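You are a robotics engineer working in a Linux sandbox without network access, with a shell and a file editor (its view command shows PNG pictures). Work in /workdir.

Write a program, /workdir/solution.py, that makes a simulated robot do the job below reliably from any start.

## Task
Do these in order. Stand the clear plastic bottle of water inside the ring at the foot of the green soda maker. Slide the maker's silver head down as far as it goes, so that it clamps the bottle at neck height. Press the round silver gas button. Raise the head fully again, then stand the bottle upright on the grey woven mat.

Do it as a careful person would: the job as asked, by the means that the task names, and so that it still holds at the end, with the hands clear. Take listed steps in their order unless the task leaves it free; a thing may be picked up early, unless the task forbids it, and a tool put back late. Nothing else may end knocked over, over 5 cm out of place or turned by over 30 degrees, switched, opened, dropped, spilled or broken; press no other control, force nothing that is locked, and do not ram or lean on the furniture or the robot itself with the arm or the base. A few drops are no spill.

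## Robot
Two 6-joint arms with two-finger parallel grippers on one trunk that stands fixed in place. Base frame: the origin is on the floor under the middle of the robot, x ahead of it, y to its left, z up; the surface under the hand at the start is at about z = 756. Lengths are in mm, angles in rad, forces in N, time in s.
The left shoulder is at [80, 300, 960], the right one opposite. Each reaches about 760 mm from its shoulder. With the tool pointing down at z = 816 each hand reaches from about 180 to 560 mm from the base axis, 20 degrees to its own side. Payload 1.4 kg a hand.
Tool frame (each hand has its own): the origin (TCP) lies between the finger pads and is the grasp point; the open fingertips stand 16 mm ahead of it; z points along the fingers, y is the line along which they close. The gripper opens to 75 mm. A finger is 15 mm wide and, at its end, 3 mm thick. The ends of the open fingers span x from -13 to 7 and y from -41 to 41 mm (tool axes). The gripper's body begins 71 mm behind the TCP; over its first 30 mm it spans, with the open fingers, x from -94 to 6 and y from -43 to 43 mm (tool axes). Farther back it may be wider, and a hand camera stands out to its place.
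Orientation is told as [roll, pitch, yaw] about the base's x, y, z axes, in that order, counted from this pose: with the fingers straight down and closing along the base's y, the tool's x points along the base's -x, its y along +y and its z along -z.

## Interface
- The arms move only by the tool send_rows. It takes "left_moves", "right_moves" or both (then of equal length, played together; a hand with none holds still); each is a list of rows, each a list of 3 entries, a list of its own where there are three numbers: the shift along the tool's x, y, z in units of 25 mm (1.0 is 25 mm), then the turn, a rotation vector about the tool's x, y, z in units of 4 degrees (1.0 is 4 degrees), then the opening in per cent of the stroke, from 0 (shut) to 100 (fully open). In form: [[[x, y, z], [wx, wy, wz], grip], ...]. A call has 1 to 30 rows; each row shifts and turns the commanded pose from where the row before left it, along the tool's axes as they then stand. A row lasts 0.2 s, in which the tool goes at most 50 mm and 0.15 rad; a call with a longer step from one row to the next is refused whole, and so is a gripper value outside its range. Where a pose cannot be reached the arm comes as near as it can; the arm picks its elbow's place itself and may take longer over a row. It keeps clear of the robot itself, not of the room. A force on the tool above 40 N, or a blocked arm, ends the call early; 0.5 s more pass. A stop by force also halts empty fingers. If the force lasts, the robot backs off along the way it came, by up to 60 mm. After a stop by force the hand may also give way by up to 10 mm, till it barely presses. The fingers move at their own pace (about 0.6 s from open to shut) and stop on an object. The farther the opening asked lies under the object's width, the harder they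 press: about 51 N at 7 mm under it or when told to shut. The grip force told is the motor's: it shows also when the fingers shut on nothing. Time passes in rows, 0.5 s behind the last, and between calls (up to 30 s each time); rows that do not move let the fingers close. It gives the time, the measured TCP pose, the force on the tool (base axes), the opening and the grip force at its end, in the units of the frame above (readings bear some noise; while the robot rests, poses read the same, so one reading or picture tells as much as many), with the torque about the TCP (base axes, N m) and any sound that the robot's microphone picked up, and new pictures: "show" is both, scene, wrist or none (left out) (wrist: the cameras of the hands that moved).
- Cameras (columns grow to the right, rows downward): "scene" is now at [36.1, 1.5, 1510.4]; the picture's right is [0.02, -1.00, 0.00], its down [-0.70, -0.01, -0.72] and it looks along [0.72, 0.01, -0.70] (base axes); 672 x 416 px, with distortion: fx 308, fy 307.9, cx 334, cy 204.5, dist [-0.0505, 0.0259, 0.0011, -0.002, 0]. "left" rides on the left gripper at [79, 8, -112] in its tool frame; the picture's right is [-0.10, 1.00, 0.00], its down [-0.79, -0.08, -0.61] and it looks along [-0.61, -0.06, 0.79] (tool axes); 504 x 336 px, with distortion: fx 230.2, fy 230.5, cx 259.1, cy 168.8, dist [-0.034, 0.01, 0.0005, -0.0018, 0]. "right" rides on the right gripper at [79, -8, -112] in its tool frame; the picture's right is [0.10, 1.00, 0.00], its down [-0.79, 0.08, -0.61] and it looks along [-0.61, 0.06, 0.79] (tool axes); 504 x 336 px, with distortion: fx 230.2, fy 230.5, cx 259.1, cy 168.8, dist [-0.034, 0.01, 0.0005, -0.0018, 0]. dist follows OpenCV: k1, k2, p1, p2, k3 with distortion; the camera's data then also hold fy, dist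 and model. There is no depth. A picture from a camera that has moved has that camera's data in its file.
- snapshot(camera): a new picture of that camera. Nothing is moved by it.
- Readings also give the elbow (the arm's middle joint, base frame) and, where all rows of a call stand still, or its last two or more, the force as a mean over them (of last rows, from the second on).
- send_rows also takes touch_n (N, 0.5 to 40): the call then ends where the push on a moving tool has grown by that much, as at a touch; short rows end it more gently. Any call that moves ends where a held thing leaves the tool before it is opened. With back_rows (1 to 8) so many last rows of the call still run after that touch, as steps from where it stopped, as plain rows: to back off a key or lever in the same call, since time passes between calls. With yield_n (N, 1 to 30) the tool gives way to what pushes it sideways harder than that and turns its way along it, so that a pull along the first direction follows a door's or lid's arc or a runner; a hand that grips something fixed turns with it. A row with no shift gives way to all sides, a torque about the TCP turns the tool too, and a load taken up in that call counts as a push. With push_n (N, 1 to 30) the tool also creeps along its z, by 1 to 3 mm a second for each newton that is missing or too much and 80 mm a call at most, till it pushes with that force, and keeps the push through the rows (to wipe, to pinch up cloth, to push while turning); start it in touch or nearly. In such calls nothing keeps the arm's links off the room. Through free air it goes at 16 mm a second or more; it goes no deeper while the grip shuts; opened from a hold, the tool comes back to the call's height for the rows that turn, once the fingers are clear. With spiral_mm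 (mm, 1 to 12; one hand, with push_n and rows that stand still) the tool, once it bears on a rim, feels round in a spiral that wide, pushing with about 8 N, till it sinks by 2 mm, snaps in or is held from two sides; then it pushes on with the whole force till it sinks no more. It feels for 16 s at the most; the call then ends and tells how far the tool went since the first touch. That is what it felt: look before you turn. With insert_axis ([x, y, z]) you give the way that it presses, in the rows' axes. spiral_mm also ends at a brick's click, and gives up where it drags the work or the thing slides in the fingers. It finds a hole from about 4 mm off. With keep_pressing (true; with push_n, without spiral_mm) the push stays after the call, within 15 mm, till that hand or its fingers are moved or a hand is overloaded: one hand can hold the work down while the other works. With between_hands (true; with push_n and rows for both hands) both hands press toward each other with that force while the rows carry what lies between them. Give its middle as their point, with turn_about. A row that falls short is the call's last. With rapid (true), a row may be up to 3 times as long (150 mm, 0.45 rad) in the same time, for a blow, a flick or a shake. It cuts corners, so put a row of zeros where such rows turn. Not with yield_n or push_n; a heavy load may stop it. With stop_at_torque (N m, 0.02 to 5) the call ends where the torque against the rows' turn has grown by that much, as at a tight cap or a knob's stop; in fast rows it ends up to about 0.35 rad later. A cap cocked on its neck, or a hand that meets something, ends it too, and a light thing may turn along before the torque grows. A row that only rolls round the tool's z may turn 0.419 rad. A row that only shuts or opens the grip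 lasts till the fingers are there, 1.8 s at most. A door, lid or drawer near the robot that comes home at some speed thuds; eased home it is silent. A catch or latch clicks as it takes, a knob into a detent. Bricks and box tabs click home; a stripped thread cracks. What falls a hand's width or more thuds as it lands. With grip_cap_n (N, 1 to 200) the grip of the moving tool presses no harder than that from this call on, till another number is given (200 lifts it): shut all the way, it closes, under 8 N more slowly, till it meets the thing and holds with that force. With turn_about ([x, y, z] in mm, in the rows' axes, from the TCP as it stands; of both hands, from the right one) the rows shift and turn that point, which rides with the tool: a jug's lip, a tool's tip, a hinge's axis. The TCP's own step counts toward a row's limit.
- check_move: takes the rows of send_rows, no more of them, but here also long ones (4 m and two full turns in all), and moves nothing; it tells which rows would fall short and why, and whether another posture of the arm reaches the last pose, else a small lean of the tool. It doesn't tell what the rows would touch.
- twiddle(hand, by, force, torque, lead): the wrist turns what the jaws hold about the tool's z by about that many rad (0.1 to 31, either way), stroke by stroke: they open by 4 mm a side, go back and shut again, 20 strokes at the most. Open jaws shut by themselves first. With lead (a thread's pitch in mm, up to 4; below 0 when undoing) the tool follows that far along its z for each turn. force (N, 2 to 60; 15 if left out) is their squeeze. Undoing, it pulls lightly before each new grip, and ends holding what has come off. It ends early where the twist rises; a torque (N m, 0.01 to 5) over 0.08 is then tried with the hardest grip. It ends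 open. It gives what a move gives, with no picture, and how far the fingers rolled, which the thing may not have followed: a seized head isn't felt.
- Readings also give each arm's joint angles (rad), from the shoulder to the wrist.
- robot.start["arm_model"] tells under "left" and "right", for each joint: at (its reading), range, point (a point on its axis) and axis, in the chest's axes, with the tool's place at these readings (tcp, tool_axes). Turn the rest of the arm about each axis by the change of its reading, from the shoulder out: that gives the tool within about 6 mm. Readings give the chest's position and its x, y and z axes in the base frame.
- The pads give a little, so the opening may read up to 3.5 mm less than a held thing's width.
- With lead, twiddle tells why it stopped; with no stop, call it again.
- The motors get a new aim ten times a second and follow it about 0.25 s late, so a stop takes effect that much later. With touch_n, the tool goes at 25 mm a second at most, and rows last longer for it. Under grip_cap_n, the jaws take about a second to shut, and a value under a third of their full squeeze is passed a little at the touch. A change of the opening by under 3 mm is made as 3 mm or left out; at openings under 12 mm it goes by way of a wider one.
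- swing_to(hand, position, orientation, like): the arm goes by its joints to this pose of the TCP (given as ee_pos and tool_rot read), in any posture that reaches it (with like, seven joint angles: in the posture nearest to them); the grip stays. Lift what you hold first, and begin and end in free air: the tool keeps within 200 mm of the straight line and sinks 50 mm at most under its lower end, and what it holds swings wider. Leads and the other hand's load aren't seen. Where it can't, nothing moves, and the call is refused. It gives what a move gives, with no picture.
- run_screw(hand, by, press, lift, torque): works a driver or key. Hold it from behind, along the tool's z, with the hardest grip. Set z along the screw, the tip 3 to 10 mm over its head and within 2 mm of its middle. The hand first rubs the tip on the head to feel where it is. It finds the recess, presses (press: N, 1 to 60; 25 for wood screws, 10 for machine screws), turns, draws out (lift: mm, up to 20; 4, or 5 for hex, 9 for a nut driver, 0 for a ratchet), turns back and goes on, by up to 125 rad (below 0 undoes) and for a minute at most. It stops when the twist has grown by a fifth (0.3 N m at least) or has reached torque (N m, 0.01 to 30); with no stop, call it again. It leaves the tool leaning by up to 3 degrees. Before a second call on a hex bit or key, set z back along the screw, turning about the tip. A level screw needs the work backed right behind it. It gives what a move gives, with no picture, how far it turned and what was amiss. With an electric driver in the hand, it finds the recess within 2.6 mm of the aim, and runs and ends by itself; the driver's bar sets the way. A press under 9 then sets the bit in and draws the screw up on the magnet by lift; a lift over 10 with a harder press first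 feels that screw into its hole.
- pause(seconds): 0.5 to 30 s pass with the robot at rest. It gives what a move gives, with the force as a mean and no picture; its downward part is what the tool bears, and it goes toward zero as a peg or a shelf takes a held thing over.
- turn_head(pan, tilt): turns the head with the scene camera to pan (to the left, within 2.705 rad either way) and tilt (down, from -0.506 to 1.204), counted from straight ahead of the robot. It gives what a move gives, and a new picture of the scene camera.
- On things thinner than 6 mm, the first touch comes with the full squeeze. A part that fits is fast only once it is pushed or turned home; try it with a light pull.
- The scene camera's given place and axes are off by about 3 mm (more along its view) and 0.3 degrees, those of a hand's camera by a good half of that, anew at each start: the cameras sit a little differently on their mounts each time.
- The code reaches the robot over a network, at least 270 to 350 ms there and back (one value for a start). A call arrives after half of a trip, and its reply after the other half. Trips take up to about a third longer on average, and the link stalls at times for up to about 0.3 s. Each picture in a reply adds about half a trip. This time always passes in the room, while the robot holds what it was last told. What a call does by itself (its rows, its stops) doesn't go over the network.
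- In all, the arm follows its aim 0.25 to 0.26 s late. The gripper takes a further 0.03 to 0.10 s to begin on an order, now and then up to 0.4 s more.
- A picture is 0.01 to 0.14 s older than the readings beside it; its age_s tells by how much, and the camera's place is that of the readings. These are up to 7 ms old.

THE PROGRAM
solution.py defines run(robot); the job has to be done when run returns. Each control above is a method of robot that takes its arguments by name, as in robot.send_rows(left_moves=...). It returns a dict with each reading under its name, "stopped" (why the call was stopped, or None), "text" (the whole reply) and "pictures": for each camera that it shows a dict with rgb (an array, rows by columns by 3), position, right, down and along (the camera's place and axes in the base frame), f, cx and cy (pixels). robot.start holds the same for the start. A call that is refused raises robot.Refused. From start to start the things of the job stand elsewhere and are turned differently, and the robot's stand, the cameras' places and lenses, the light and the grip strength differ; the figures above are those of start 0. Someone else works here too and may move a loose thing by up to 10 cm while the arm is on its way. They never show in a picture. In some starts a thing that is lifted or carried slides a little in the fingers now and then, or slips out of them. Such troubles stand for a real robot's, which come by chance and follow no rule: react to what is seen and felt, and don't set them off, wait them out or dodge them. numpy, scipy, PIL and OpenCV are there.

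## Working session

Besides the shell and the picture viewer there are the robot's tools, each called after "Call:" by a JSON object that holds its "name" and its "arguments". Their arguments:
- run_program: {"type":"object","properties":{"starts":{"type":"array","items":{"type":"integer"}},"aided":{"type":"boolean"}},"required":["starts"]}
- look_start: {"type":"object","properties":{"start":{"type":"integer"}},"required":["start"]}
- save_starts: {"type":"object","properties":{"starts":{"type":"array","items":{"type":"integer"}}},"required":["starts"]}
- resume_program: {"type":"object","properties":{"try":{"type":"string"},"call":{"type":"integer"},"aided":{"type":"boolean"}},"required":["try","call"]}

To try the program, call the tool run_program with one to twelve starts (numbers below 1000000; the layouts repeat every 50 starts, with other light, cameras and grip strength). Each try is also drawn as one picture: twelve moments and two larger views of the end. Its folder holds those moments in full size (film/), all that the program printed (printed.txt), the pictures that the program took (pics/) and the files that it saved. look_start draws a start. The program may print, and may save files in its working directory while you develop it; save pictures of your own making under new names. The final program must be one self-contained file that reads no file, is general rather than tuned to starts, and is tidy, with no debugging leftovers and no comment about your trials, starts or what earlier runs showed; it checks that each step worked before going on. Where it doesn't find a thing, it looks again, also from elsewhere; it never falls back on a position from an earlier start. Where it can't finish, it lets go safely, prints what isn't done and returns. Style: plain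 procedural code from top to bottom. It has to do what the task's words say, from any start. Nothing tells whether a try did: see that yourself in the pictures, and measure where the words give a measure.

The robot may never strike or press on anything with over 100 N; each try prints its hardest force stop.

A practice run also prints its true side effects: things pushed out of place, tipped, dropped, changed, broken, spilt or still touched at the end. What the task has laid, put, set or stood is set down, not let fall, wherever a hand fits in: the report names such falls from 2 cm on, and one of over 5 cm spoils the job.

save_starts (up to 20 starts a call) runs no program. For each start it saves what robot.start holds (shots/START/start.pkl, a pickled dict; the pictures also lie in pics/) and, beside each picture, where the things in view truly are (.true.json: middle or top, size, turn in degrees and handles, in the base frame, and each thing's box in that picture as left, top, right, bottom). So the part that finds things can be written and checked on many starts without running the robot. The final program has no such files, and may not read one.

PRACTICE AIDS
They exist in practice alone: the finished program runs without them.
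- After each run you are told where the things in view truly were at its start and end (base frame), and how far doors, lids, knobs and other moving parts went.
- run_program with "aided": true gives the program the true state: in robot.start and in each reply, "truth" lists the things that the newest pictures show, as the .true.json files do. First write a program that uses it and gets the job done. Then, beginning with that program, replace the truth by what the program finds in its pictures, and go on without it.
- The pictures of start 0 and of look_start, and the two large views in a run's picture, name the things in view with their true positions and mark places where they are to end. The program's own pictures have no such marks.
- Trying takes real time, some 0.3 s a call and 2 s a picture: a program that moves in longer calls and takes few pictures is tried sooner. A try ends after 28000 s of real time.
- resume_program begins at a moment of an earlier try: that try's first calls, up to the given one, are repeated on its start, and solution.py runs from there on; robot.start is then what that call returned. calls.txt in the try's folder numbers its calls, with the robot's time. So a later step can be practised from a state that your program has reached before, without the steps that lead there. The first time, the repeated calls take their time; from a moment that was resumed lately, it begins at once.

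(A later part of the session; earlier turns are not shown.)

```bash
cd /workdir && cat src/d_job.py
```

```text
# ---------------------------------------------------------------- keeping track of things and hands

def on_maker(maker, x, y, z):
    return maker["seat"] + turn_by(UP * maker["yaw"]) @ [x, y, z]


def in_makers_frame(maker, points):
    return (points - maker["seat"]) @ turn_by(UP * maker["yaw"])


def from_foot(maker, point):
    """The level way from the core of the maker's foot to a point."""
    x, y, _ = in_makers_frame(maker, point)
    middle, length, width, radius = FOOT[:4]
    x, y = np.clip([x, y], [middle - length + radius, radius - width], [middle + length - radius, width - radius])
    return (point - on_maker(maker, x, y, 0)) * [1, 1, 0]


def standing_at(maker, point):
    """The point on the maker's foot or on the table under a point."""
    return np.r_[point[:2], SEAT if np.linalg.norm(from_foot(maker, point)) < FOOT[3] else TABLE]


def look(world, *pan_tilt):
    """The head camera's picture, as the head stands or turned anew, with the camera at its true height."""
    robot = world["robot"]
    reply = robot.turn_head(pan=pan_tilt[0], tilt=pan_tilt[1]) if pan_tilt else robot.snapshot(camera="scene")
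    picture = reply["pictures"]["scene"]
    return dict(picture, position=picture["position"] + UP * world["eye_rise"])


def look_toward(world, point):
    return look(world, float(np.arctan2(point[1], point[0])), 0.95)


def look_for(world, name, find, toward=None):
    """What find returns for a picture. The head looks toward a point first, then all round."""
    found = None if toward is None else find(look_toward(world, toward))
    for pan, tilt in ((0, 0.9), (0.6, 0.9), (-0.6, 0.9), (0.3, 0.7), (-0.3, 0.7), (0.3, 1.1), (-0.3, 1.1)):
        if found is None:
            found = find(look(world, pan, tilt))
    if found is None:
        raise RuntimeError(f"{name} is nowhere in sight")
    return found


def refind_maker(picture, last):
    """The maker at its last place or elsewhere, or None. Its head's drop stands unless the picture clearly differs."""
    field = edge_field(picture)
    maker, score = fit_maker(picture, field, last, 5, (FOOT, COLUMN, BUTTON))
    maker = maker if score > 0.35 else find_maker(picture, last["drop"])
    if maker is None:
        return None
    drop = head_drop(picture, maker)
    if abs(drop - last["drop"]) > 15:
        maker["drop"] = np.clip(drop, 0, HEAD_TRAVEL)
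    maker = fit_maker(picture, field, maker, 2)[0]
    note("maker", None, maker=maker, score=score, drop=drop)  #DBG
    return maker


def refind_bottle(picture, world, faint=True):
    """The standing bottle's foot at its last place or elsewhere, or None. With faint, a weak outline nearby will do."""
    field, maker = edge_field(picture), world["maker"]
    foot, _, score = fit_bottle(picture, field, standing_at(maker, world["bottle"]), 10)
    foot = foot if score > 0.33 else find_bottle(picture)
    if foot is None and faint:
        foot = find_bottle(picture, world["bottle"])
    if foot is not None and standing_at(maker, foot)[2] != foot[2]:
        foot = fit_bottle(picture, field, standing_at(maker, foot), 12)[0]
    note("bottle", None, foot=foot, score=score)  #DBG
    return foot


def track_maker(world):
    last = world["maker"]
    world["maker"] = look_for(world, "the soda maker", lambda picture: refind_maker(picture, last), last["seat"])
    return world["maker"]


def track_bottle(world):
    seat = world["maker"]["seat"]
    world["bottle"] = look_for(world, "the bottle", lambda picture: refind_bottle(picture, world), seat)
    return world["bottle"]


def on_mat(world, foot):
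    """Whether there is weave all round the near side of a bottle that stands here."""
    picture = look_toward(world, foot)
    around = foot + 60 * np.array([[heading(np.arctan2(foot[1], foot[0]) + a) for a in np.linspace(1.6, 4.7, 20)]])
    note("mat", None, foot=foot, woven=values_at(picture, woven(picture), around).mean())  #DBG
    return values_at(picture, woven(picture), around).mean() > 0.9


def hand_picture(arm):
    return arm["robot"].snapshot(camera=arm["hand"])["pictures"][arm["hand"]]


def hand_view(arm, picture):
    """The hand's picture with its camera put where it is held to truly be."""
    axes = {name: arm["turn"] @ picture[name] for name in ("right", "down", "along")}
    return dict(picture, **axes, position=true_pose(arm)[0] + arm["turn"] @ (picture["position"] - read_pose(arm)[0]))


def fit_hand(arm, picture, field, maker, foot, reach, angle, samples, back=0):
    """The arm with the correction under which its picture best shows these things, and the fit's score.
    The search turns the hand about a point that lies back behind the TCP."""
    view, (position, axes) = hand_view(arm, picture), true_pose(arm)
    outlines = [] if maker is None else [maker_outline(view["position"], maker, step=5)]
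    outlines += [] if foot is None else [bottle_outline(view["position"], foot, step=2)]
    lever, spread = back * axes[:, 2], [reach] * 3 + [angle] * 3
    shift, rotation, score = fit_outline(view, field, np.vstack(outlines), position - lever, spread, samples)
    return dict(arm, shift=arm["shift"] + (lever - shift) @ rotation - lever, turn=rotation.T @ arm["turn"]), score


def sight(arm, picture, maker, foot=None):
    """Correct the hand's true place from how its camera sees the maker and the standing bottle.
    A first sighting searches widely. The bottle has the last word on the shift, and a large change
    takes a clear fit. Tells whether it worked."""
    guess, searches = arm, [(2.0, 12, 0.08, 60000, 200), (1.0, 7, 0.03, 15000), (0.8, 2.5, 0.01, 3000)]
    for blur, *search in searches[1:] if arm["sighted"] else searches:
        guess, score = fit_hand(guess, picture, edge_field(picture, blur, 9), maker, foot, *search)
    bottle_score = 0  #DBG
    fits = score > 0.24
    if foot is not None:
        guess, bottle_score = fit_hand(guess, picture, edge_field(picture, 1.3, 5), None, foot, 3, 0, 2000)
        fits = score > 0.19 and bottle_score > 0.21
    arm["sighted"] = fits and np.linalg.norm(guess["shift"] - arm["shift"]) < (75 if score > 0.33 else 28)
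    note("sight", guess, score=score, bscore=bottle_score, maker=maker, foot=foot, ok=arm["sighted"])  #DBG
    if arm["sighted"]:
        arm.update(shift=guess["shift"], turn=guess["turn"])
    return arm["sighted"]


def home_in(arm, position, rotation, within, maker, foot=None):
    """Go to a pose and sight the hand there, again while that changes its place by much."""
    for _ in range(3):
        move(arm, position, rotation, step=20)
        before = arm["shift"]
        if sight(arm, hand_picture(arm), maker, foot) and np.linalg.norm(arm["shift"] - before) < within:
            return
    raise RuntimeError("the hand's camera can't confirm where the hand is")


def crowding(maker, point, azimuth):
    """Zero where a level hand at the point is well clear of the maker's head and column."""
    x, y, _ = in_makers_frame(maker, point - np.outer(np.arange(0, 300, 30), heading(azimuth))).T
    return max(0, 125 - np.hypot(x - np.clip(x, 0, COLUMN[0]), y).min()) / 10


def hiding(point, azimuth):
    """Zero where a level hand at the point leaves what it holds in sight of the head camera."""
    return max(0, 45 - abs(azimuth - np.arctan2(point[1], point[0])) / DEG) / 3


def best_approach(arm, maker, point, dip, back, load=0.0, shove=0.0, roll=0.0,
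                  slant=45, leeway=25, lower=0, avoid=None):
    """The cost, azimuth and dip of the easiest way to a point from a stand-off back behind it.
    The hand comes from its own side of the maker, within leeway degrees of a slant to the maker's axis.
    Its fingers may dip more than asked, or up to lower degrees less. avoid gives a further cost."""
    options = []
    for off in np.arange(-leeway, leeway + 1, 5):
        azimuth = maker["yaw"] + arm["side"] * (slant + off) * DEG
        for extra in sorted(range(-lower, 21, 2), key=abs):
            rotation, dipped = (aim(azimuth, dip + more * DEG, roll * arm["side"]) for more in (extra, extra + 10))
            stand_off = point - back * heading(azimuth)
            reach = min(strain(arm, stand_off, rotation), strain(arm, stand_off, dipped) + 1)
            reach += strain(arm, point, rotation, load, shove)
            cost = abs(off) / 25 + abs(extra) / 5 + reach + (avoid(point, azimuth) if avoid else 0)
            options.append((cost, azimuth, dip + extra * DEG))
            if cost - reach > min(options)[0] or reach < 0.01:
                break
    return min(options)


def face_maker(arms, arm, maker):
    """Give a hand its first sighting, well clear of the maker's head."""
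    if not arm["sighted"]:
        point = on_maker(maker, 0, 0, HEAD[5] + 15 - maker["drop"])
        _, azimuth, dip = best_approach(arm, maker, point, 10 * DEG, 130)
        position, rotation = point - 130 * heading(azimuth), aim(azimuth, dip)
        travel(arms, arm, position, rotation)
        home_in(arm, position, rotation, 20, maker)


def best_arm(arms, maker, plan):
    """The arm whose plan, a cost first, is cheapest, and the rest of that plan. One at work is preferred.
    The choice stands once that hand has been sighted, as its error counts in the cost."""
    while True:
        (cost, *rest), arm = min(((plan(arm), arm) for arm in arms), key=lambda it: it[0][0] + 2 * it[1]["parked"])
        note("plan", arm, cost=cost, rest=[np.round(r / DEG) if np.ndim(r) == 0 else r.round() for r in rest])  #DBG
        if cost > 35:
            raise RuntimeError("out of both arms' reach")
        if arm["sighted"]:
            return arm, *rest
        face_maker(arms, arm, maker)


# ---------------------------------------------------------------- handling the bottle

def holds_bottle(arm):
    return arm["hold"] is not None and 36 < arm["reply"][arm["hand"] + "_width"] < 50


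def held_bottle(arm):
    """The held bottle's foot and axis, from the hand's place and how it sits in the fingers."""
    position, rotation = true_pose(arm)
    return position + rotation @ arm["hold"]["foot"], rotation @ aim(0, arm["hold"]["dip"])[2]


def holding_pose(arm, foot, azimuth, under_head=False):
    """The hand's pose that puts the held bottle's foot at a point. Under the maker's head
    the neck leans back toward the hand, so that the fingers stay clear."""
    lean = max(0, LEAN + arm["hold"]["dip"] / 2) * under_head
    rotation = aim(azimuth, arm["hold"]["dip"] - lean)
    return foot + UP * BOTTLE[0][1] * np.sin(lean) - rotation @ arm["hold"]["foot"], rotation


def bear(arm, foot, azimuth, under_head=False, step=10, within=3):
    """Bring the held bottle's foot to a point. A lift that friction holds back is cut short, and is tried harder.
    If that fails too, this arm's further plans keep to easier postures."""
    for extra in (0, 0.6, 1.2):
        with contextlib.suppress(RuntimeError):
            move(arm, *holding_pose(arm, foot, azimuth, under_head), BOTTLE_WEIGHT + extra, step)
            return settle(arm, within + 5 * extra)
        if not holds_bottle(arm):
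            raise RuntimeError("the bottle has left the fingers")
        swing(arm, arm["want"])
    arm["tether"] -= 5
    raise RuntimeError("the arm is blocked")


def plan_taking(arm, maker, foot):
    needs = dict(back=110) if foot[2] == SEAT else dict(back=70, avoid=functools.partial(crowding, maker))
    return best_approach(arm, maker, foot + UP * NECK, -4 * DEG, load=BOTTLE_WEIGHT, leeway=45, **needs)


def plan_entering(arm, maker, dip=0.0):
    neck = maker["seat"] + UP * (NECK + HOVER)
    return best_approach(arm, maker, neck, dip / 2 - LEAN, 110, BOTTLE_WEIGHT, leeway=35, avoid=hiding)[:2]


def take_bottle(arms, arm, world):
    """Close the fingers on the neck of the standing bottle and lift it a little. Returns the hand's azimuth."""
    maker, foot = world["maker"], world["bottle"]
    in_maker = foot[2] == SEAT
    _, azimuth, dip = plan_taking(arm, maker, foot)
    rotation = aim(azimuth, dip)
    neck = foot + UP * NECK - GRIP_AHEAD * heading(azimuth)
    stand_off, close_up = (neck - back * heading(azimuth) for back in (110 if in_maker else 70, 22))
    travel(arms, arm, stand_off, rotation)
    set_grip(arm, 100)
    for position, within, seen in ((stand_off, 14, None if in_maker else foot), (close_up, 8, foot)):
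        now = refind_bottle(look(world), world, faint=False)
        if now is not None and np.linalg.norm(now - foot) > 10:
            raise RuntimeError("the bottle has been moved")
        home_in(arm, position, rotation, within, maker, seen)
    move(arm, neck, rotation, step=8)
    settle(arm, 2.5)
    position, rotation = true_pose(arm)
    arm["hold"] = dict(foot=(foot - position) @ rotation * [1, 0, 1], dip=-np.arcsin(rotation[2, 2]))
    set_grip(arm, 0)
    note("taken", arm, shot=True)  #DBG
    if not holds_bottle(arm):
        raise RuntimeError("the fingers missed the bottle's neck")
    bear(arm, foot + UP * HOVER, azimuth, in_maker, 5)
    check_hold(arm, hand_picture(arm))
    return azimuth


def check_hold(arm, picture):
    """See in the hand's picture that the bottle is still in the fingers, and note how far it has slid."""
    view, (foot, axis) = hand_view(arm, picture), held_bottle(arm)
    field, outline = edge_field(picture, 0.8, 9), bottle_outline(view["position"], foot, axis, step=3)
    shift, _, score = fit_outline(view, field, outline, foot + NECK * axis, [2, 2, 5, 0.03, 0.03, 0])
    note("hold", arm, slid=shift, turned=turn_between(np.eye(3), _) / DEG, score=score, shot=True)  #DBG
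    if not holds_bottle(arm):
        raise RuntimeError("the bottle has left the fingers")
    if score > 0.2 and shift[2] < -4:
        arm["hold"]["foot"] = arm["hold"]["foot"] + shift[2] * axis @ true_pose(arm)[1]


def route(maker, start, start_azimuth, goal, azimuth):
    """The bottle's foot and the hand's azimuth along a way low over the table, round the front of the maker's foot."""
    ends = -in_makers_frame(maker, [start, goal]) @ [1, 1j, 0]
    first, last = np.c_[abs(ends), np.angle(ends), [start_azimuth, azimuth]]
    length = np.hypot(*(last - first)[:2] * [1, abs(ends).mean()])
    count = int(max(length / 14, abs(azimuth - start_azimuth) / 0.06)) + 2
    way = []
    for distance, bearing, azimuth in np.linspace(first, last, count + 1)[1:]:
        foot = np.r_[(maker["seat"] - distance * heading(maker["yaw"] + bearing))[:2], TABLE + HOVER]
        away = from_foot(maker, foot)
        way.append((foot + away * max(0, FOOT_BERTH / (np.linalg.norm(away) + 1e-6) - 1), azimuth))
    return way


def gates(maker, foot, azimuth):
    """Where a route to or from this place may end, each with a cost.
    The ring's gates lie beside the maker's foot, the best one right behind the hand."""
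    if foot[2] != SEAT:
        return [(0, foot)]
    return [(abs(off) / 40, foot - 140 * heading(azimuth + off * DEG)) for off in sorted(range(-80, 81, 20), key=abs)
            if np.cos(azimuth + off * DEG - maker["yaw"]) > np.cos(117 * DEG)]
< truncated lines 306-323 >
...azimuth, goal, azimuth)[0]]


def carry(arm, maker, goal, azimuth):
    position, rotation = wanted_pose(arm)
    way = route(maker, position + rotation @ arm["hold"]["foot"], azimuth_of(rotation), goal, azimuth)
    follow(arm, [holding_pose(arm, *point) for point in way], trim=np.zeros(6))


def lift_out(arm, maker, gate, azimuth):
    """Take the held bottle off the maker's foot and down to the table's level at a gate."""
    bear(arm, maker["seat"] + (gate - maker["seat"]) / 3 + UP * HOVER, azimuth, True)
    bear(arm, gate + UP * HOVER, azimuth, within=10)
    bear(arm, np.r_[gate[:2], TABLE + HOVER], azimuth, within=10)


def touch_down(arm, spot, azimuth, under_head=False):
    """Lower the held bottle onto a spot and hand its weight over. The robot may stop the arm at the touch."""
    pose = holding_pose(arm, spot, azimuth, under_head)
    with contextlib.suppress(RuntimeError):
        move(arm, *pose, step=5)
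    if not holds_bottle(arm):
        raise RuntimeError("the bottle has left the fingers")
    move(arm, *pose, load=0.0)


def let_go(arm, distance):
    """Slacken the arm, open the fingers and draw back. Opening can shift the robot's command, so it is set anew."""
    resting = joints_for(arm, *read_pose(arm))
    play((arm, [resting] * 2))
    start_from(arm, resting)
    set_grip(arm, 100)
    arm["hold"] = None
    back_off(arm, distance)
    swing(arm, arm["want"])


def ring_error(arm, world, z=None):
    """Where the head camera sees the held bottle's foot: from the ring's middle, and from where it was held to be."""
    picture, (foot, axis) = look(world), held_bottle(arm)
    field = edge_field(picture)
    maker, score = fit_maker(picture, field, world["maker"], 3)
    seen, _, bottle_score = fit_bottle(picture, field, np.r_[foot[:2], z or foot[2]], 8, 0.02, axis, 195)
    note("ring", arm, maker=maker, score=score, seen=seen, axis=_, held=(foot, axis), bscore=bottle_score)  #DBG
    if score < 0.25 or bottle_score < 0.25:
        raise RuntimeError("the bottle or the ring is not where it should be")
    world["maker"] = maker
    return (seen - maker["seat"]) * [1, 1, 0], (seen - foot) * [1, 1, 0]


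def hover_over(arm, world, offset, azimuth, within):
    """Bring the bottle's foot over a point near the ring's middle, by what the head camera sees."""
    under_head = np.linalg.norm(offset) < 70
    for _ in range(4):
        bear(arm, world["maker"]["seat"] + offset + UP * HOVER, azimuth, under_head, within=min(within, 3))
        error, surprise = ring_error(arm, world)
        arm["hold"]["foot"] = arm["hold"]["foot"] + surprise @ true_pose(arm)[1]
        if np.linalg.norm(error - offset) < within:
            return


def recover(arm, world):
    """After trouble: set down the bottle if it is still held, and draw the hand back and up."""
    if arm["parked"] or "maker" not in world:
        return
    maker, rotation = world["maker"], wanted_pose(arm)[1]
    azimuth = azimuth_of(rotation)
    if arm["hold"] is not None:
        world["bottle"] = held_bottle(arm)[0]
        if holds_bottle(arm) and np.linalg.norm(from_foot(maker, world["bottle"])) < FOOT_BERTH - 15:
            with contextlib.suppress(RuntimeError):
                bear(arm, np.r_[world["bottle"][:2], SEAT + HOVER], azimuth, True, 5)
                lift_out(arm, maker, plan_route(arm, maker, maker["seat"], azimuth, maker["seat"], azimuth)[1], azimuth)
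        if holds_bottle(arm):
            world["bottle"] = standing_at(maker, held_bottle(arm)[0])
            with contextlib.suppress(RuntimeError):
                touch_down(arm, world["bottle"], azimuth, world["bottle"][2] == SEAT)
        let_go(arm, 40)
    back_off(arm, 80 if crowding(maker, wanted_pose(arm)[0], azimuth) else 0)
    withdraw(arm)
    if not arm["sighted"]:
        arm.update(shift=np.zeros(3), turn=np.eye(3))
    arm["sighted"] = False


# ---------------------------------------------------------------- the job's steps

def survey(arms, world):
    """Find the maker and the bottle. How large the maker looks tells the head camera's true height."""
    for arm in arms:
        park(arm)
    maker = look_for(world, "the soda maker", lambda picture: find_maker(picture, 0))
    picture = look_toward(world, maker["seat"])
    outline = maker_outline(picture["position"], maker)
    shift = fit_outline(picture, edge_field(picture), outline, maker["seat"], [7, 4, 5, 0, 0, 0.03], 10000)[0]
    note("eye", None, shift=shift)  #DBG
    world["eye_rise"] -= shift[2]
    world["maker"] = dict(maker, seat=maker["seat"] + shift * [1, 1, 0])
    world["bottle"] = look_for(world, "the bottle", find_bottle, maker["seat"])


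def stands_in_ring(world):
    maker, picture = track_maker(world), look(world)
    foot, axis, score = fit_bottle(picture, edge_field(picture), maker["seat"], 6, 0.04)
    note("seated", None, foot=foot, axis=axis, score=score, maker=maker)  #DBG
    world["bottle"] = foot
    return score > 0.25 and np.linalg.norm(foot - maker["seat"]) < 10 and axis[2] > np.cos(2.2 * DEG)


def bottle_into_ring(arms, world):
    """Carry the bottle by its neck to a gate, lift it over the ring, and stand it in the middle."""
    maker, foot = track_maker(world), track_bottle(world)
    if np.linalg.norm(foot - maker["seat"]) < 10 and stands_in_ring(world):
        return
    arm, = best_arm(arms, maker, lambda arm: plan_carrying(arm, maker, foot, *plan_entering(arm, maker), maker["seat"]))
    azimuth = take_bottle(arms, arm, world)

    if world["bottle"][2] != SEAT:
        maker = track_maker(world)
        taken, azimuth = azimuth, plan_entering(arm, maker, arm["hold"]["dip"])[1]
        gate = plan_route(arm, maker, foot, taken, maker["seat"], azimuth)[2]
        note("gate", arm, gate=gate, azimuth=azimuth / DEG)  #DBG
        carry(arm, maker, gate, azimuth)
        bear(arm, gate + UP * HOVER, azimuth, within=10)
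        check_hold(arm, hand_picture(arm))
        hover_over(arm, world, gate - maker["seat"], azimuth, 10)
    offset = np.zeros(3)
    for _ in range(3):
        hover_over(arm, world, offset, azimuth, 2)
        touch_down(arm, world["maker"]["seat"] + offset, azimuth, True)
        error = ring_error(arm, world, SEAT)[0]
        if np.linalg.norm(error) < 4.5:
            break
        offset = np.clip(offset - 0.6 * error, -6, 6)
        hanging = held_bottle(arm)[0][2] - SEAT - 5
        if hanging > 3:
            arm["hold"]["foot"] = arm["hold"]["foot"] - UP * hanging @ true_pose(arm)[1]
    let_go(arm, 110)
    if not stands_in_ring(world):
        raise RuntimeError("the bottle doesn't stand within the ring")
    sight(arm, hand_picture(arm), world["maker"])


def lower_head(arms, world):
    """Push the head's top down with shut fingertips, as far as it goes."""
    maker = track_maker(world)
    if maker["drop"] == HEAD_TRAVEL:
        return
    top = on_maker(maker, 10, 0, HEAD[5] - maker["drop"] + TIP_BELOW_TCP)
    plan = functools.partial(best_approach, maker=maker, point=top, dip=12 * DEG, back=60, shove=-23, slant=60)
    arm, azimuth, dip = best_arm(arms, maker, plan)
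    above = np.r_[top[:2], SEAT + HEAD[5] + 40]
    travel(arms, arm, above, aim(azimuth, dip))
    set_grip(arm, 0)
    arm["clicked"] = False
    move(arm, top, aim(azimuth, dip), step=10)
    if push(arm, -1, HEAD_TRAVEL - maker["drop"], 12):
        world["maker"] = dict(maker, drop=HEAD_TRAVEL)
    move(arm, above, aim(azimuth, dip))
    back_off(arm, 110)
    if track_maker(world)["drop"] < HEAD_TRAVEL:
        raise RuntimeError("the head is not all the way down")


def plan_press(arm, maker):
    button = on_maker(maker, BUTTON[0] - 15, 0, BUTTON[5] + TIP_BELOW_TCP + 15)
    return best_approach(arm, maker, button, 12 * DEG, 90, leeway=45, lower=10)


def press_button(arms, world):
    """Press the button with shut fingertips, and listen for its click."""
    maker = track_maker(world)
    arm, azimuth, dip = best_arm(arms, maker, lambda arm: plan_press(arm, maker))
    rotation = aim(azimuth, dip)
    button = on_maker(maker, BUTTON[0], 0, BUTTON[5] + TIP_BELOW_TCP) - 16 * heading(azimuth)
    stand_off = button + UP * 20 - 90 * heading(azimuth)
    travel(arms, arm, stand_off, rotation)
    set_grip(arm, 0)
    move(arm, stand_off, rotation)
    move(arm, button + UP * 20, rotation, step=15)
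    settle(arm, 3)
    arm["clicked"] = False
    with contextlib.suppress(RuntimeError):
        move(arm, button, step=6)
        move(arm, button, load=-6)
    note("pressed", arm, clicked=arm["clicked"], stop=arm["reply"]["stopped"])  #DBG
    push(arm, -1, 25, 15)
    move(arm, button + UP * 25, rotation, load=0.0, step=12)
    back_off(arm, 200 if np.cos(azimuth - maker["yaw"]) < 0.9 else 120)
    if not arm["clicked"]:
        raise RuntimeError("the gas button didn't click")


def steady_maker(arms, arm, maker):
    """Lay shut fingertips on the maker's foot, behind the ring or else before it. Tells whether they reach there."""
    for x, slant in ((49, 55), (-41, 35)):
        tip = on_maker(maker, x, -41 * arm["side"], 3)
        cost, azimuth, dip = best_approach(arm, maker, tip, 35 * DEG, 70, shove=-18, roll=np.pi / 2,
                                           slant=slant, leeway=15, lower=10)
        note("plan", arm, cost=cost, rest=[azimuth / DEG, dip / DEG])  #DBG
        if cost < 8:
            break
    else:
        return False
    rotation, looking = (aim(azimuth, angle, arm["side"] * np.pi / 2) for angle in (dip, 18 * DEG))
    position = tip - 16 * rotation[:, 2]
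    lookout = np.r_[(position - 125 * heading(azimuth))[:2], SEAT + NECK], looking
    face_maker(arms, arm, maker)
    travel(arms, arm, *lookout)
    set_grip(arm, 0)
    home_in(arm, *lookout, 14, maker)
    move(arm, position + UP * 40 - 80 * heading(azimuth), rotation)
    move(arm, position + UP * 20, rotation, step=12)
    settle(arm, 3)
    move(arm, position, rotation, step=6)
    return True


def plan_fork(arm, maker):
    point = on_maker(maker, 33, -26 * arm["side"], (HEAD[4] + HEAD[5]) / 2 - maker["drop"])
    return *best_approach(arm, maker, point, -5 * DEG, 110, shove=30, roll=np.pi / 2, slant=55, leeway=10), point


def raise_head(arms, world):
    """One hand's open jaws, one above the other, fork the head's side next to the bottle's neck.
    The other hand holds the maker down, which would tip otherwise."""
    maker = track_maker(world)
    if maker["drop"] == 0:
        return
    arm, azimuth, dip, fork = best_arm(arms, maker, lambda arm: plan_fork(arm, maker))
    rotation = aim(azimuth, dip, arm["side"] * np.pi / 2)
    helpers = [other for other in arms if other is not arm and steady_maker(arms, other, maker)]
    travel([arm] if helpers else arms, arm, fork - 110 * heading(azimuth), rotation)
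    set_grip(arm, 100)
    home_in(arm, fork - 110 * heading(azimuth), rotation, 14, maker)
    home_in(arm, fork - 65 * heading(azimuth), rotation, 8, maker)
    move(arm, fork, rotation, step=10)
    settle(arm, 3)
    note("forked", arm, shot=True)  #DBG
    arm["clicked"] = False
    move(arm, fork + UP * 15, step=6)
    if push(arm, 1, maker["drop"], 18, helpers):
        world["maker"] = dict(maker, drop=0)
    risen = maker["drop"] if arm["clicked"] else min(true_pose(arm)[0][2] - 15 - fork[2], maker["drop"])
    move(arm, fork + UP * (risen + 3), rotation)
    back_off(arm, 120)
    for helper in helpers:
        move(helper, wanted_pose(helper)[0] + UP * 55, step=12)
        back_off(helper, 110)
        withdraw(helper)
    if track_maker(world)["drop"] > 0:
        raise RuntimeError("the head is not all the way up")


def plan_setting(arm, maker, mat):
    """The cost, azimuth and place of the best spot for this arm: near the mat's middle, and clear of the trunk."""
    spots, depths = mat
    best = np.inf, 0.0, spots[0]
    for spot, depth in zip(spots[::37], depths[::37]):
        neck = spot + UP * (NECK + HOVER)
        radial = np.arctan2(*(spot - arm["shoulder"])[1::-1])
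        off_middle = max(0, 120 - depth) / 12 + np.linalg.norm(spot - spots.mean(0)) / 40
        if spot[0] > 245 and off_middle < best[0]:
            for azimuth in radial + arm["side"] * np.array([0, 15, 30]) * DEG:
                cost = off_middle + crowding(maker, neck, azimuth)
                cost += strain(arm, neck, aim(azimuth, -4 * DEG), BOTTLE_WEIGHT)
                if cost < best[0]:
                    best = cost, azimuth, spot
    return best


def bottle_onto_mat(arms, world):
    """Carry the bottle by its neck out of the ring and low over the table, and stand it on the mat."""
    for arm in arms:
        park(arm)
    mat = look_for(world, "the mat", find_mat)
    mat = look_for(world, "the mat", find_mat, mat[0].mean(0))
    maker, foot = track_maker(world), track_bottle(world)
    if foot[2] == TABLE and on_mat(world, foot):
        return
    arm, = best_arm(arms, maker, lambda arm: plan_carrying(arm, maker, foot, *plan_setting(arm, maker, mat)))
    _, azimuth, spot = plan_setting(arm, maker, mat)
    taken = take_bottle(arms, arm, world)
    if foot[2] == SEAT:
        lift_out(arm, maker, plan_route(arm, maker, foot, taken, spot, azimuth)[1], taken)
    check_hold(arm, hand_picture(arm))
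    note("spot", arm, spot=spot, azimuth=azimuth / DEG)  #DBG
    carry(arm, maker, spot, azimuth)
    check_hold(arm, hand_picture(arm))
    bear(arm, spot + UP * (HOVER - 3), azimuth)
    touch_down(arm, spot, azimuth)
    note("down", arm, shot=True)  #DBG
    let_go(arm, 70)
    world["bottle"] = spot
    withdraw(arm)
    if not on_mat(world, track_bottle(world)):
        raise RuntimeError("the bottle doesn't stand on the mat")


def run(robot):
    arms = [new_arm(robot, "right", 1), new_arm(robot, "left", -1)]
    world = dict(robot=robot, eye_rise=0.0)
    steps = [(survey, "find the soda maker and the bottle"),
             (bottle_into_ring, "stand the bottle in the ring"),
             (lower_head, "slide the head down"),
             (press_button, "press the gas button"),
             (raise_head, "raise the head"),
             (bottle_onto_mat, "stand the bottle on the mat")]
    for number, (step, name) in enumerate(steps):
        for _ in range(5):
            try:
                note("step", None, name=name)  #DBG
                step(arms, world)
                break
            except (RuntimeError, robot.Refused) as trouble:
                print(f"Trouble, trying to {name}: {trouble}")
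                note("trouble", None, text=str(trouble))  #DBG
                for arm in arms + arms:
                    try:
                        recover(arm, world)
                    except (RuntimeError, robot.Refused) as trouble:
                        print(f"Trouble, drawing the {arm['hand']} hand back: {trouble}")
        else:
            print("Not done:", "; ".join(name for _, name in steps[number:]))
            return
    print("Done: the water is fizzed and the bottle stands on the mat.")
```

```bash
cd /workdir && sed -n 300,328p src/d_job.py; cat src/z_dbg.py; ls runs; python dev/rl.py 031 79 - 70 100 | cut -c1-260
```

```text
    """Where a route to or from this place may end, each with a cost.
    The ring's gates lie beside the maker's foot, the best one right behind the hand."""
    if foot[2] != SEAT:
        return [(0, foot)]
    return [(abs(off) / 40, foot - 140 * heading(azimuth + off * DEG)) for off in sorted(range(-80, 81, 20), key=abs)
            if np.cos(azimuth + off * DEG - maker["yaw"]) > np.cos(117 * DEG)]


def plan_route(arm, maker, start, start_azimuth, goal, azimuth):
    """The cost of the easiest route between two places, and its first and last gate."""
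    best = np.inf, start, goal
    pairs = itertools.product(gates(maker, start, start_azimuth), gates(maker, goal, azimuth))
    for (leaving, first), (entering, last) in pairs:
        if leaving + entering < best[0]:
            way = route(maker, first, start_azimuth, last, azimuth)
            worst = max(strain(arm, foot + UP * NECK, aim(facing, 6 * DEG), BOTTLE_WEIGHT) for foot, facing in way)
            best = min(best, (leaving + entering + worst / 2, first, last), key=lambda option: option[0])
    return best


def plan_carrying(arm, maker, foot, cost, azimuth, goal):
    """The cost of taking the bottle and carrying it to a goal, given the cost and azimuth there."""
    taking, start_azimuth, _ = plan_taking(arm, maker, foot)
    return [taking + cost + plan_route(arm, maker, foot, start_azimuth, goal, azimuth)[0]]


def carry(arm, maker, goal, azimuth):
    position, rotation = wanted_pose(arm)
    way = route(maker, position + rotation @ arm["hold"]["foot"], azimuth_of(rotation), goal, azimuth)


import pickle, copy, time, traceback
LOG = []
CALL = [0]
ROBOT = []


def note(tag, arm, shot=False, **more):
    if shot:
        ROBOT[0].snapshot(camera="scene")
    state = arm and {k: copy.deepcopy(v) for k, v in arm.items() if k not in ("robot", "reply")}
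    LOG.append(("note", CALL[0], tag, state, copy.deepcopy(more)))


class Spy:
    def __init__(self, robot):
        self.r, self.start, self.Refused = robot, robot.start, robot.Refused
        self.keep("start", {}, robot.start)

    def keep(self, name, args, reply):
        slim = dict(reply, pictures={k: {a: b for a, b in v.items() if a != "rgb"} for k, v in (reply.get("pictures") or {}).items()})
        LOG.append(("call", CALL[0], name, args, slim))

    def __getattr__(self, name):
        def call(**args):
            CALL[0] += 1
            t0, c0 = time.time(), time.process_time()
            reply = getattr(self.r, name)(**args)
            self.keep(name, args, dict(reply, wall=(t0, time.time(), c0)))
            return reply
        return call


real_run = run


def run(robot):
    ROBOT.append(Spy(robot))
    try:
        real_run(ROBOT[0])
    finally:
        pickle.dump(LOG, open("log.pkl", "wb"))
002_start1
005_start0
006_start0
007_start0
008_start0
009_start0
010_start0
011_start0
012_start1
012_start11
012_start17
012_start2
012_start29
012_start3
012_start32
012_start36
012_start42
012_start45
012_start8
012_start9
013_start0
014_start0
014_start3
015_start3
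016_start3
017_start3
018_start3
019_start51
019_start52
019_start54
019_start55
019_start56
019_start57
019_start58
019_start59
019_start60
019_start61
019_start62
019_start63
020_start3
020_start53
020_start54
020_start55
020_start59
020_start60
020_start62
020_start63
020_start64
020_start65
020_start66
020_start68
021_start51
021_start52
021_start54
021_start55
021_start56
021_start57
021_start58
021_start59
021_start60
021_start61
021_start62
021_start82
022_start17
023_start103
023_start56
023_start61
023_start67
023_start71
023_start82
023_start85
023_start90
023_start92
023_start93
023_start95
023_start98
024_start85
025_start95
026_start104
026_start105
026_start106
026_start107
026_start108
026_start109
026_start110
026_start111
026_start112
026_start113
026_start114
026_start115
027_start116
027_start117
027_start118
027_start119
027_start120
027_start121
027_start122
027_start123
027_start165
027_start167
027_start217
027_start267
028_start124
028_start125
028_start126
028_start127
028_start142
028_start145
028_start152
028_start164
028_start317
028_start367
028_start417
028_start467
029_start11
029_start29
029_start3
029_start36
029_start51
029_start54
029_start57
029_start9
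030_start109
030_start115
030_start128
030_start129
030_start130
030_start131
030_start132
030_start133
030_start134
030_start135
030_start29
030_start517
031_start123
031_start129
031_start130
031_start37
031_start38
031_start39
031_start41
031_start44
031_start46
031_start47
031_start49
031_start79
70 147s push R [ 577. -119. 1112.] force=21 gone=3.69 clicked=False stop=None hp=[]
71 151s push R [ 579. -120. 1077.] force=24 gone=38.69 clicked=True stop=None hp=[]
74 156s maker maker=[ 570.3 -120. ]/0.6/58 score=0.52 drop=56.99
74 156s step name=press the gas button
75 159s maker maker=[ 570.1 -119.8]/0.5/58 score=0.52 drop=56.75
75 159s plan R [ 527. -215. 1145.] cost=0.00 rest=[np.float64(45.0), np.float64(12.0)]
84 176s pressed R [ 673. -119. 1162.] clicked=False stop=None
85 179s push R [ 671. -125. 1163.] force=15 gone=0.09 clicked=False stop=None hp=[]
86 182s push R [ 670. -125. 1163.] force=18 gone=0.09 clicked=False stop=None hp=[]
87 186s push R [ 670. -125. 1164.] force=21 gone=-0.11 clicked=False stop=None hp=[]
88 190s push R [ 670. -124. 1163.] force=24 gone=0.39 clicked=False stop=None hp=[]
89 192s push R [ 672. -119. 1167.] force=27 gone=-3.11 clicked=True stop=stopped in row 9 (right hand): the arm was blocked (hand on something outside); the comman hp=[]
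91 198s step name=raise the head
92 200s maker maker=[ 579.2 -135.2]/7.4/58 score=0.44 drop=56.76
92 200s plan R [ 534. -272. 1178.] cost=3.50 rest=[np.float64(57.0), np.float64(-3.0), array([ 615., -157., 1026.])]
92 200s plan L [ 348.  582. 1294.] cost=0.00 rest=[np.float64(-47.60981771730931), 35.0]
98 215s sight L [517.  16. 982.] sh [  8.   5. -12.] tn [ 2.8 -0.5 -0.5] score=0.46 bscore=0 ok=True
```

```bash
cd /workdir && python dev/txt.py 031 79 76 92 v | cut -c1-700 | head -120; cat dev/txt.py
```

```text
--- 76 send_rows {'right_moves': 3, 'show': 'none'}
time_s: 161.5
left_ee_pos: [328.7, 577.2, 1302.3]
left_tool_rot: [2.981, -1.552, -2.179]
left_ft_force: [0.3, 0.2, 0.8]
left_torque: [0.01, 0.04, 0.07]
left_width: 74.8
left_grasp_force: 0.0
left_joint angles: [-0.801, -0.344, 0.0, 1.599, 0.298, 1.569, -0.003]
right_ee_pos: [498.9, -212.8, 1225.7]
right_tool_rot: [-0.806, -1.379, 1.815]
right_ft_force: [-4.2, 1.6, -4.3]
right_torque: [-0.04, -0.06, -0.05]
right_width: 0.0
right_grasp_force: 39.3
right_joint angles: [-0.124, 0.093, 0.0, 1.353, 0.424, 0.464, -0.408]
right joints allow a turn about the tool's z of: [2.443, -1.571]
--- 77 send_rows {'right_moves': 5, 'show': 'none'}
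time_s: 163.4
left_ee_pos: [328.7, 577.2, 1302.3]
left_tool_rot: [2.983, -1.552, -2.181]
left_ft_force: [0.7, 0.2, 1.9]
left_torque: [0.02, 0.02, 0.02]
left_width: 74.8
left_grasp_force: 0.1
left_joint angles: [-0.801, -0.344, 0.0, 1.599, 0.298, 1.569, -0.003]
right_ee_pos: [586.5, -192.4, 1226.6]
right_tool_rot: [-0.935, -1.414, 1.694]
right_ft_force: [-6.2, -0.2, -4.2]
right_torque: [-0.01, -0.02, 0.03]
right_width: 0.0
right_grasp_force: 39.1
right_joint angles: [0.003, 0.278, 0.0, 1.206, 0.213, 0.826, -0.213]
right joints allow a turn about the tool's z of: [2.269, -1.745]
--- 78 send_rows {'right_moves': 2, 'show': 'none'}
time_s: 164.8
left_ee_pos: [328.7, 577.2, 1302.3]
left_tool_rot: [2.985, -1.552, -2.183]
left_ft_force: [1.5, 1.3, 1.0]
left_mean force: [1.33, 0.32, 1.33]
left_torque: [0.04, 0.01, 0.01]
left_width: 74.8
left_grasp_force: 0.1
left_joint angles: [-0.803, -0.344, 0.0, 1.599, 0.298, 1.569, -0.003]
right_ee_pos: [586.5, -192.3, 1226.7]
right_tool_rot: [-0.937, -1.414, 1.696]
right_ft_force: [-5.2, 0.0, -4.1]
right_mean force: [-5.27, -0.68, -3.43]
right_torque: [-0.04, -0.03, 0.08]
right_width: 0.0
right_grasp_force: 39.4
right_joint angles: [0.003, 0.278, 0.0, 1.206, 0.213, 0.826, -0.213]
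right joints allow a turn about the tool's z of: [2.269, -1.745]
--- 79 send_rows {'right_moves': 7, 'show': 'none'}
time_s: 167.2
left_ee_pos: [328.7, 577.2, 1302.3]
left_tool_rot: [2.986, -1.552, -2.187]
left_ft_force: [2.0, 0.0, 1.4]
left_torque: [0.02, 0.02, 0.01]
left_width: 74.8
left_grasp_force: 0.0
left_joint angles: [-0.803, -0.344, 0.0, 1.599, 0.298, 1.569, -0.003]
right_ee_pos: [639.3, -138.6, 1253.5]
right_tool_rot: [-1.183, -1.415, 1.921]
right_ft_force: [-14.2, -5.5, -3.8]
right_torque: [-0.06, 0.13, 0.07]
right_width: 0.0
right_grasp_force: 39.0
right_joint angles: [0.124, 0.607, 0.0, 0.639, 0.396, 0.962, -0.185]
right joints allow a turn about the tool's z of: [2.094, -1.745]
heard: click, click
--- 80 send_rows {'right_moves': 2, 'show': 'none'}
time_s: 168.7
left_ee_pos: [328.7, 577.2, 1302.3]
left_tool_rot: [2.988, -1.551, -2.188]
left_ft_force: [2.2, 1.0, 1.5]
left_torque: [0.02, 0.03, 0.03]
left_width: 74.8
left_grasp_force: 0.0
left_joint angles: [-0.803, -0.344, 0.0, 1.599, 0.298, 1.569, -0.003]
right_ee_pos: [655.4, -137.7, 1215.5]
right_tool_rot: [-0.723, -1.416, 1.452]
right_ft_force: [-12.8, -7.0, -3.0]
right_torque: [-0.03, 0.05, 0.11]
right_width: 0.0
right_grasp_force: 39.4
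right_joint angles: [0.126, 0.651, 0.0, 0.67, 0.389, 0.976, -0.182]
right joints allow a turn about the tool's z of: [2.094, -1.745]
--- 81 send_rows {'right_moves': 2, 'show': 'none'}
time_s: 170.1
left_ee_pos: [328.6, 577.2, 1302.3]
left_tool_rot: [2.989, -1.551, -2.19]
left_ft_force: [1.8, 0.9, 0.5]
left_torque: [0.01, 0.04, 0.02]
left_width: 74.8
left_grasp_force: 0.1
left_joint angles: [-0.803, -0.344, 0.0, 1.599, 0.298, 1.569, -0.003]
right_ee_pos: [652.8, -128.5, 1220.8]
right_tool_rot: [-0.864, -1.412, 1.607]
right_ft_force: [-9.3, -2.4, -5.5]
right_torque: [0.0, 0.08, -0.07]
right_width: 0.0
right_grasp_force: 39.3
right_joint angles: [0.141, 0.649, 0.0, 0.667, 0.38, 0.981, -0.19]
right joints allow a turn about the tool's z of: [2.094, -1.745]
--- 82 send_rows {'right_moves': 2, 'show': 'none'}
time_s: 171.4
left_ee_pos: [328.6, 577.2, 1302.3]
left_tool_rot: [2.991, -1.551, -2.192]
left_ft_force: [1.2, 0.7, 1.1]
left_torque: [0.01, 0.03, 0.04]
left_width: 74.8
left_grasp_force: 0.1
left_joint angles: [-0.803, -0.344, 0.0, 1.599, 0.298, 1.569, -0.003]
right_ee_pos: [647.2, -110.8, 1228.4]
right_tool_rot: [-0.99, -1.422, 1.782]
right_ft_force: [4.0, 0.3, 4.5]
right_torque: [-0.03, -0.02, -0.02]
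right_width: 0.0
right_grasp_force: 39.3
import sys; sys.path.insert(0,'/workdir/dev')
from rl import *
a=sys.argv; L=load(folder(a[1],a[2])[0])
for e in L:
    if e[0]=='call' and int(a[3])<=e[1]<=int(a[4]):
        r=e[4]
        print('---',e[1],e[2],{k:(len(v) if isinstance(v,list) and k.endswith('moves') else v) for k,v in e[3].items()})
        t=r.get('text','')
        print('\n'.join(l[:300] for l in t.split('\n') if not any(w in l for w in ('elbow','chest','head pan','truth'))) if len(a)>5 else (r.get('stopped'),[l for l in t.split('\n') if 'heard' in l]))
```

```bash
cd /workdir && cat dev/rl.py; cat dev/z22.py; python dev/z22.py 031 79 74 92; python dev/z22.py 031 129 0 300 | head -0; ls runs/031_start79 runs/031_start79/film; cat runs/031_start79/*.txt | head -0; python dev/txt.py 031 79 74 95
```

```text
import pickle,sys,glob,json,cv2,numpy as np
import sol
from sol import DEG,UP
np.set_printoptions(precision=1,suppress=True,linewidth=220)
def folder(run,s=None): return sorted(glob.glob(f'/workdir/runs/{int(run):03d}_start{"*" if s is None else s}'),key=lambda f:int(f.split('start')[1]))
def load(f): return pickle.load(open(f+'/log.pkl','rb'))
def pictures(f,L,cam):
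    """call number -> picture with rgb"""
    fs=sorted(glob.glob(f'{f}/pics/*_{cam}.png')); cs=[e for e in L if e[0]=='call' and cam in e[4]['pictures']]
    return {e[1]:(e[4]['pictures'][cam],p) for e,p in zip(cs,fs)}
def pic(P,k):
    k=max(i for i in P if i<=k); c,p=P[k]; return dict(c,rgb=cv2.imread(p)[...,::-1].copy())
def walk(L):
    T={}; r={}
    for e in L:
        if e[0]=='call':
            if 'left_ee_pos' in e[4] or 'right_ee_pos' in e[4]: r={**r,**e[4]}
            if e[4]['pictures']:
                for t in e[4].get('truth') or []: T[t['name']]=t
        yield e,r,T
def fmt(v):
    if isinstance(v,dict) and 'seat' in v: return f"{v['seat'][:2]}/{v['yaw']/DEG:.1f}/{v['drop']:.0f}"
    if isinstance(v,tuple): return '('+' '.join(fmt(x) for x in v)+')'
    if isinstance(v,np.ndarray): return str(v) if abs(np.linalg.norm(v)-1)>1e-3 else 'ax'+str(v[:2]/DEG)
    if isinstance(v,(float,np.floating)): return f'{v:.2f}'
    return str(v)[:90]
def show(f,tags=None,lo=0,hi=9999):
    for e,r,T in walk(load(f)):
        if e[0]!='note' or not lo<=e[1]<=hi or (tags and e[2] not in tags) or (not tags and e[2]=='play'): continue
        _,k,tag,a,more=e; o=[k,f"{r['time_s']:.0f}s",tag]
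        if a:
            a=dict(a,reply=r); p,R=sol.read_pose(a); wp,wR=sol.pose_at(a,a['want']); h=a['hand']
            o+=[h[0].upper(),(p+a['shift']).round()]
            if tag=='play': o+=['dp',p-wp,'dR',sol.turn_between(wR,R)/DEG,f"ld{a['load']:.1f}",'F',r[h+'_ft_force'],'w',r[h+'_width'],(r['stopped'] or '')[:40]]
            if tag=='sight': o+=['sh',a['shift'].round(),'tn',sol.turn_between(np.eye(3),a['turn'])/DEG]
        o+=[f'{n}={fmt(v)}' for n,v in more.items() if not(tag=='sight' and n in('maker','foot'))]
        b=T.get('soda bottle'); s=T.get('soda maker bottle seat')
        if tag in('ring','seated','taken','hold','bottle','mat') and b and s: o+=['|TRUE b-s',np.array(b['centre'])[:2]-s['top'][:2],'tilt',b['tilt'],'z',b['foot_top_z'][0]]
        if tag=='maker' and s: o+=['|TRUE',s['top'],s['yaw']+90,T.get('soda maker head',{}).get('now')]
        print(*o)
if __name__=='__main__':
    a=sys.argv; show(folder(a[1],a[2])[0],a[3].split(',') if len(a)>3 and a[3]!='-' else None,*map(int,a[4:]))
# lag at the end of calls while holding; blocked or not
import sys; sys.path.insert(0,'/workdir/dev')
from rl import *
def rows(f):
    for e,r,T in walk(load(f)):
        if e[0]=='note' and e[2]=='play':
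            a=dict(e[3],reply=r); p,R=sol.read_pose(a); sp,sR=sol.pose_at(a,a['sent']); wp,_=sol.pose_at(a,a['want'])
            yield e[1],a,r,p,sp,wp,sol.turn_between(R,sR)
if __name__=='__main__':
    f=folder(sys.argv[1],sys.argv[2])[0]; lo,hi=map(int,sys.argv[3:5])
    np.set_printoptions(precision=3,suppress=True,linewidth=220)
    for k,a,r,p,sp,wp,t in rows(f):
        if lo<=k<=hi: print(k,a['hand'][0],p.round(),'dp',(p-wp).round(1),'lag %.1f rot %.3f'%(np.linalg.norm(sp-p),np.linalg.norm(t)),'ld',round(a['load'],1),'dq',a['sent']-sol.joints_for(a,*sol.read_pose(a)),'q2 %.2f'%a['sent'][2],(r['stopped'] or '')[:50])
76 r [ 499. -213. 1226.] dp [ 0.9 -0.6  0. ] lag 1.4 rot 0.006 ld 0.0 dq [-0.003  0.004  0.    -0.005  0.009 -0.001] q2 1.36 
77 r [ 586. -192. 1227.] dp [ 0.1 -1.   0.9] lag 3.5 rot 0.009 ld 0.0 dq [ 0.006  0.009 -0.008 -0.004 -0.01   0.01 ] q2 1.20 
78 r [ 586. -192. 1227.] dp [ 0.1 -0.9  1. ] lag 3.4 rot 0.009 ld 0.0 dq [ 0.006  0.009 -0.008 -0.004 -0.01   0.01 ] q2 1.20 
79 r [ 639. -139. 1254.] dp [-10.2 -11.4  27.8] lag 35.1 rot 0.055 ld 0.0 dq [ 0.02   0.049  0.008 -0.006 -0.007  0.004] q2 0.66 
80 r [ 655. -138. 1216.] dp [  5.9 -10.5 -10.2] lag 27.2 rot 0.042 ld 0.0 dq [ 0.031  0.029  0.011 -0.02   0.007  0.001] q2 0.69 
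81 r [ 653. -128. 1221.] dp [ 3.3 -1.3 -4.9] lag 19.3 rot 0.050 ld 0.0 dq [ 0.025  0.016 -0.008 -0.015  0.025  0.006] q2 0.66 
82 r [ 647. -111. 1228.] dp [-2.3 16.4  2.7] lag 3.2 rot 0.014 ld 0.0 dq [ 0.    -0.007  0.017 -0.004  0.007  0.006] q2 0.66 
83 r [ 648. -109. 1203.] dp [-1.4 18.3 -2.7] lag 4.3 rot 0.015 ld 0.0 dq [ 0.    -0.013  0.03  -0.007 -0.005  0.006] q2 0.87 
84 r [ 646. -116. 1204.] dp [-3.8 11.5  1.2] lag 63.3 rot 0.202 ld -6.0 dq [-0.01   0.032  0.038  0.129 -0.034 -0.003] q2 0.92 
85 r [ 644. -122. 1206.] dp [-5.9  5.2 -0.1] lag 28.1 rot 0.078 ld 0.0 dq [-0.001  0.02   0.019  0.031 -0.038 -0.003] q2 0.87 
86 r [ 642. -122. 1206.] dp [-7.1  5.1  0. ] lag 28.5 rot 0.072 ld 0.0 dq [-0.002  0.026  0.012  0.029 -0.033 -0.007] q2 0.87 
87 r [ 642. -122. 1206.] dp [-7.   5.5  0.2] lag 28.7 rot 0.071 ld 0.0 dq [-0.003  0.02   0.026  0.017 -0.035 -0.005] q2 0.87 
88 r [ 642. -121. 1205.] dp [-7.   6.  -0.5] lag 28.2 rot 0.082 ld 0.0 dq [-0.002  0.024  0.01   0.034 -0.042  0.001] q2 0.87 
89 r [ 644. -116. 1209.] dp [-5.  11.   3.5] lag 32.8 rot 0.130 ld 0.0 dq [-0.004  0.02  -0.006  0.098 -0.068 -0.008] q2 0.88 stopped in row 9 (right hand): the arm was blocked
90 r [ 643. -129. 1254.] dp [-6.5 -1.6 23.4] lag 27.7 rot 0.052 ld 0.0 dq [-0.002  0.023  0.028  0.005 -0.004 -0.008] q2 0.59 
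91 r [ 508. -269. 1219.] dp [ -1.6   1.1 -11.9] lag 11.2 rot 0.119 ld 0.0 dq [-0.018 -0.055  0.122 -0.219  0.046  0.051] q2 1.49 
runs/031_start79:
calls.txt
film
film.png
log.pkl
pics
printed.txt
solution.py

runs/031_start79/film:
00_0s.png
01_20s.png
02_62s.png
03_82s.png
04_110s.png
05_156s.png
06_210s.png
07_300s.png
08_306s.png
09_330s.png
10_368s.png
11_387s.png
--- 74 turn_head {'pan': -0.20711818810224605, 'tilt': 0.95}
(None, [])
--- 75 turn_head {'pan': -0.20744528486332356, 'tilt': 0.95}
(None, [])
--- 76 send_rows {'right_moves': 3, 'show': 'none'}
(None, [])
--- 77 send_rows {'right_moves': 5, 'show': 'none'}
(None, [])
--- 78 send_rows {'right_moves': 2, 'show': 'none'}
(None, [])
--- 79 send_rows {'right_moves': 7, 'show': 'none'}
(None, ['heard: click, click'])
--- 80 send_rows {'right_moves': 2, 'show': 'none'}
(None, [])
--- 81 send_rows {'right_moves': 2, 'show': 'none'}
(None, [])
--- 82 send_rows {'right_moves': 2, 'show': 'none'}
(None, [])
--- 83 send_rows {'right_moves': 5, 'show': 'none'}
(None, [])
--- 84 send_rows {'right_moves': 7, 'show': 'none'}
(None, [])
--- 85 send_rows {'right_moves': 12, 'show': 'none'}
(None, [])
--- 86 send_rows {'right_moves': 12, 'show': 'none'}
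(None, [])
--- 87 send_rows {'right_moves': 14, 'show': 'none'}
(None, [])
--- 88 send_rows {'right_moves': 14, 'show': 'none'}
(None, [])
--- 89 send_rows {'right_moves': 16, 'show': 'none'}
('stopped in row 9 (right hand): the arm was blocked (hand on something outside); the commanded pose is now the measured one', ['heard: click'])
--- 90 send_rows {'right_moves': 4, 'show': 'none'}
(None, [])
--- 91 send_rows {'right_moves': 15, 'show': 'none'}
(None, [])
--- 92 turn_head {'pan': -0.20719858733253244, 'tilt': 0.95}
(None, [])
--- 93 send_rows {'right_moves': 8, 'show': 'none'}
(None, [])
--- 94 swing_to {'hand': 'right', 'position': [327.77349025149823, -575.7128739745974, 1303.6934401624458], 'orientation': [-3.141592653589791, -1.55, 2.341592653589791]}
(None, [])
--- 95 send_rows {'left_moves': 22, 'show': 'none'}
(None, [])Traceback (most recent call last):
  File "/workdir/dev/z22.py", line 13, in <module>
    if lo<=k<=hi: print(k,a['hand'][0],p.round(),'dp',(p-wp).round(1),'lag %.1f rot %.3f'%(np.linalg.norm(sp-p),np.linalg.norm(t)),'ld',round(a['load'],1),'dq',a['sent']-sol.joints_for(a,*sol.read_pose(a)),'q2 %.2f'%a['sent'][2],(r['stopped'] or '')[:50])
                  ~~~~~^^^^^^^^^^^^^^^^^^^^^^^^^^^^^^^^^^^^^^^^^^^^^^^^^^^^^^^^^^^^^^^^^^^^^^^^^^^^^^^^^^^^^^^^^^^^^^^^^^^^^^^^^^^^^^^^^^^^^^^^^^^^^^^^^^^^^^^^^^^^^^^^^^^^^^^^^^^^^^^^^^^^^^^^^^^^^^^^^^^^^^^^^^^^^^^^^^^^^^^^^^^^^^^^^^^^^^^^^^^^^^^^^^^^^^^^
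BrokenPipeError: [Errno 32] Broken pipe
```

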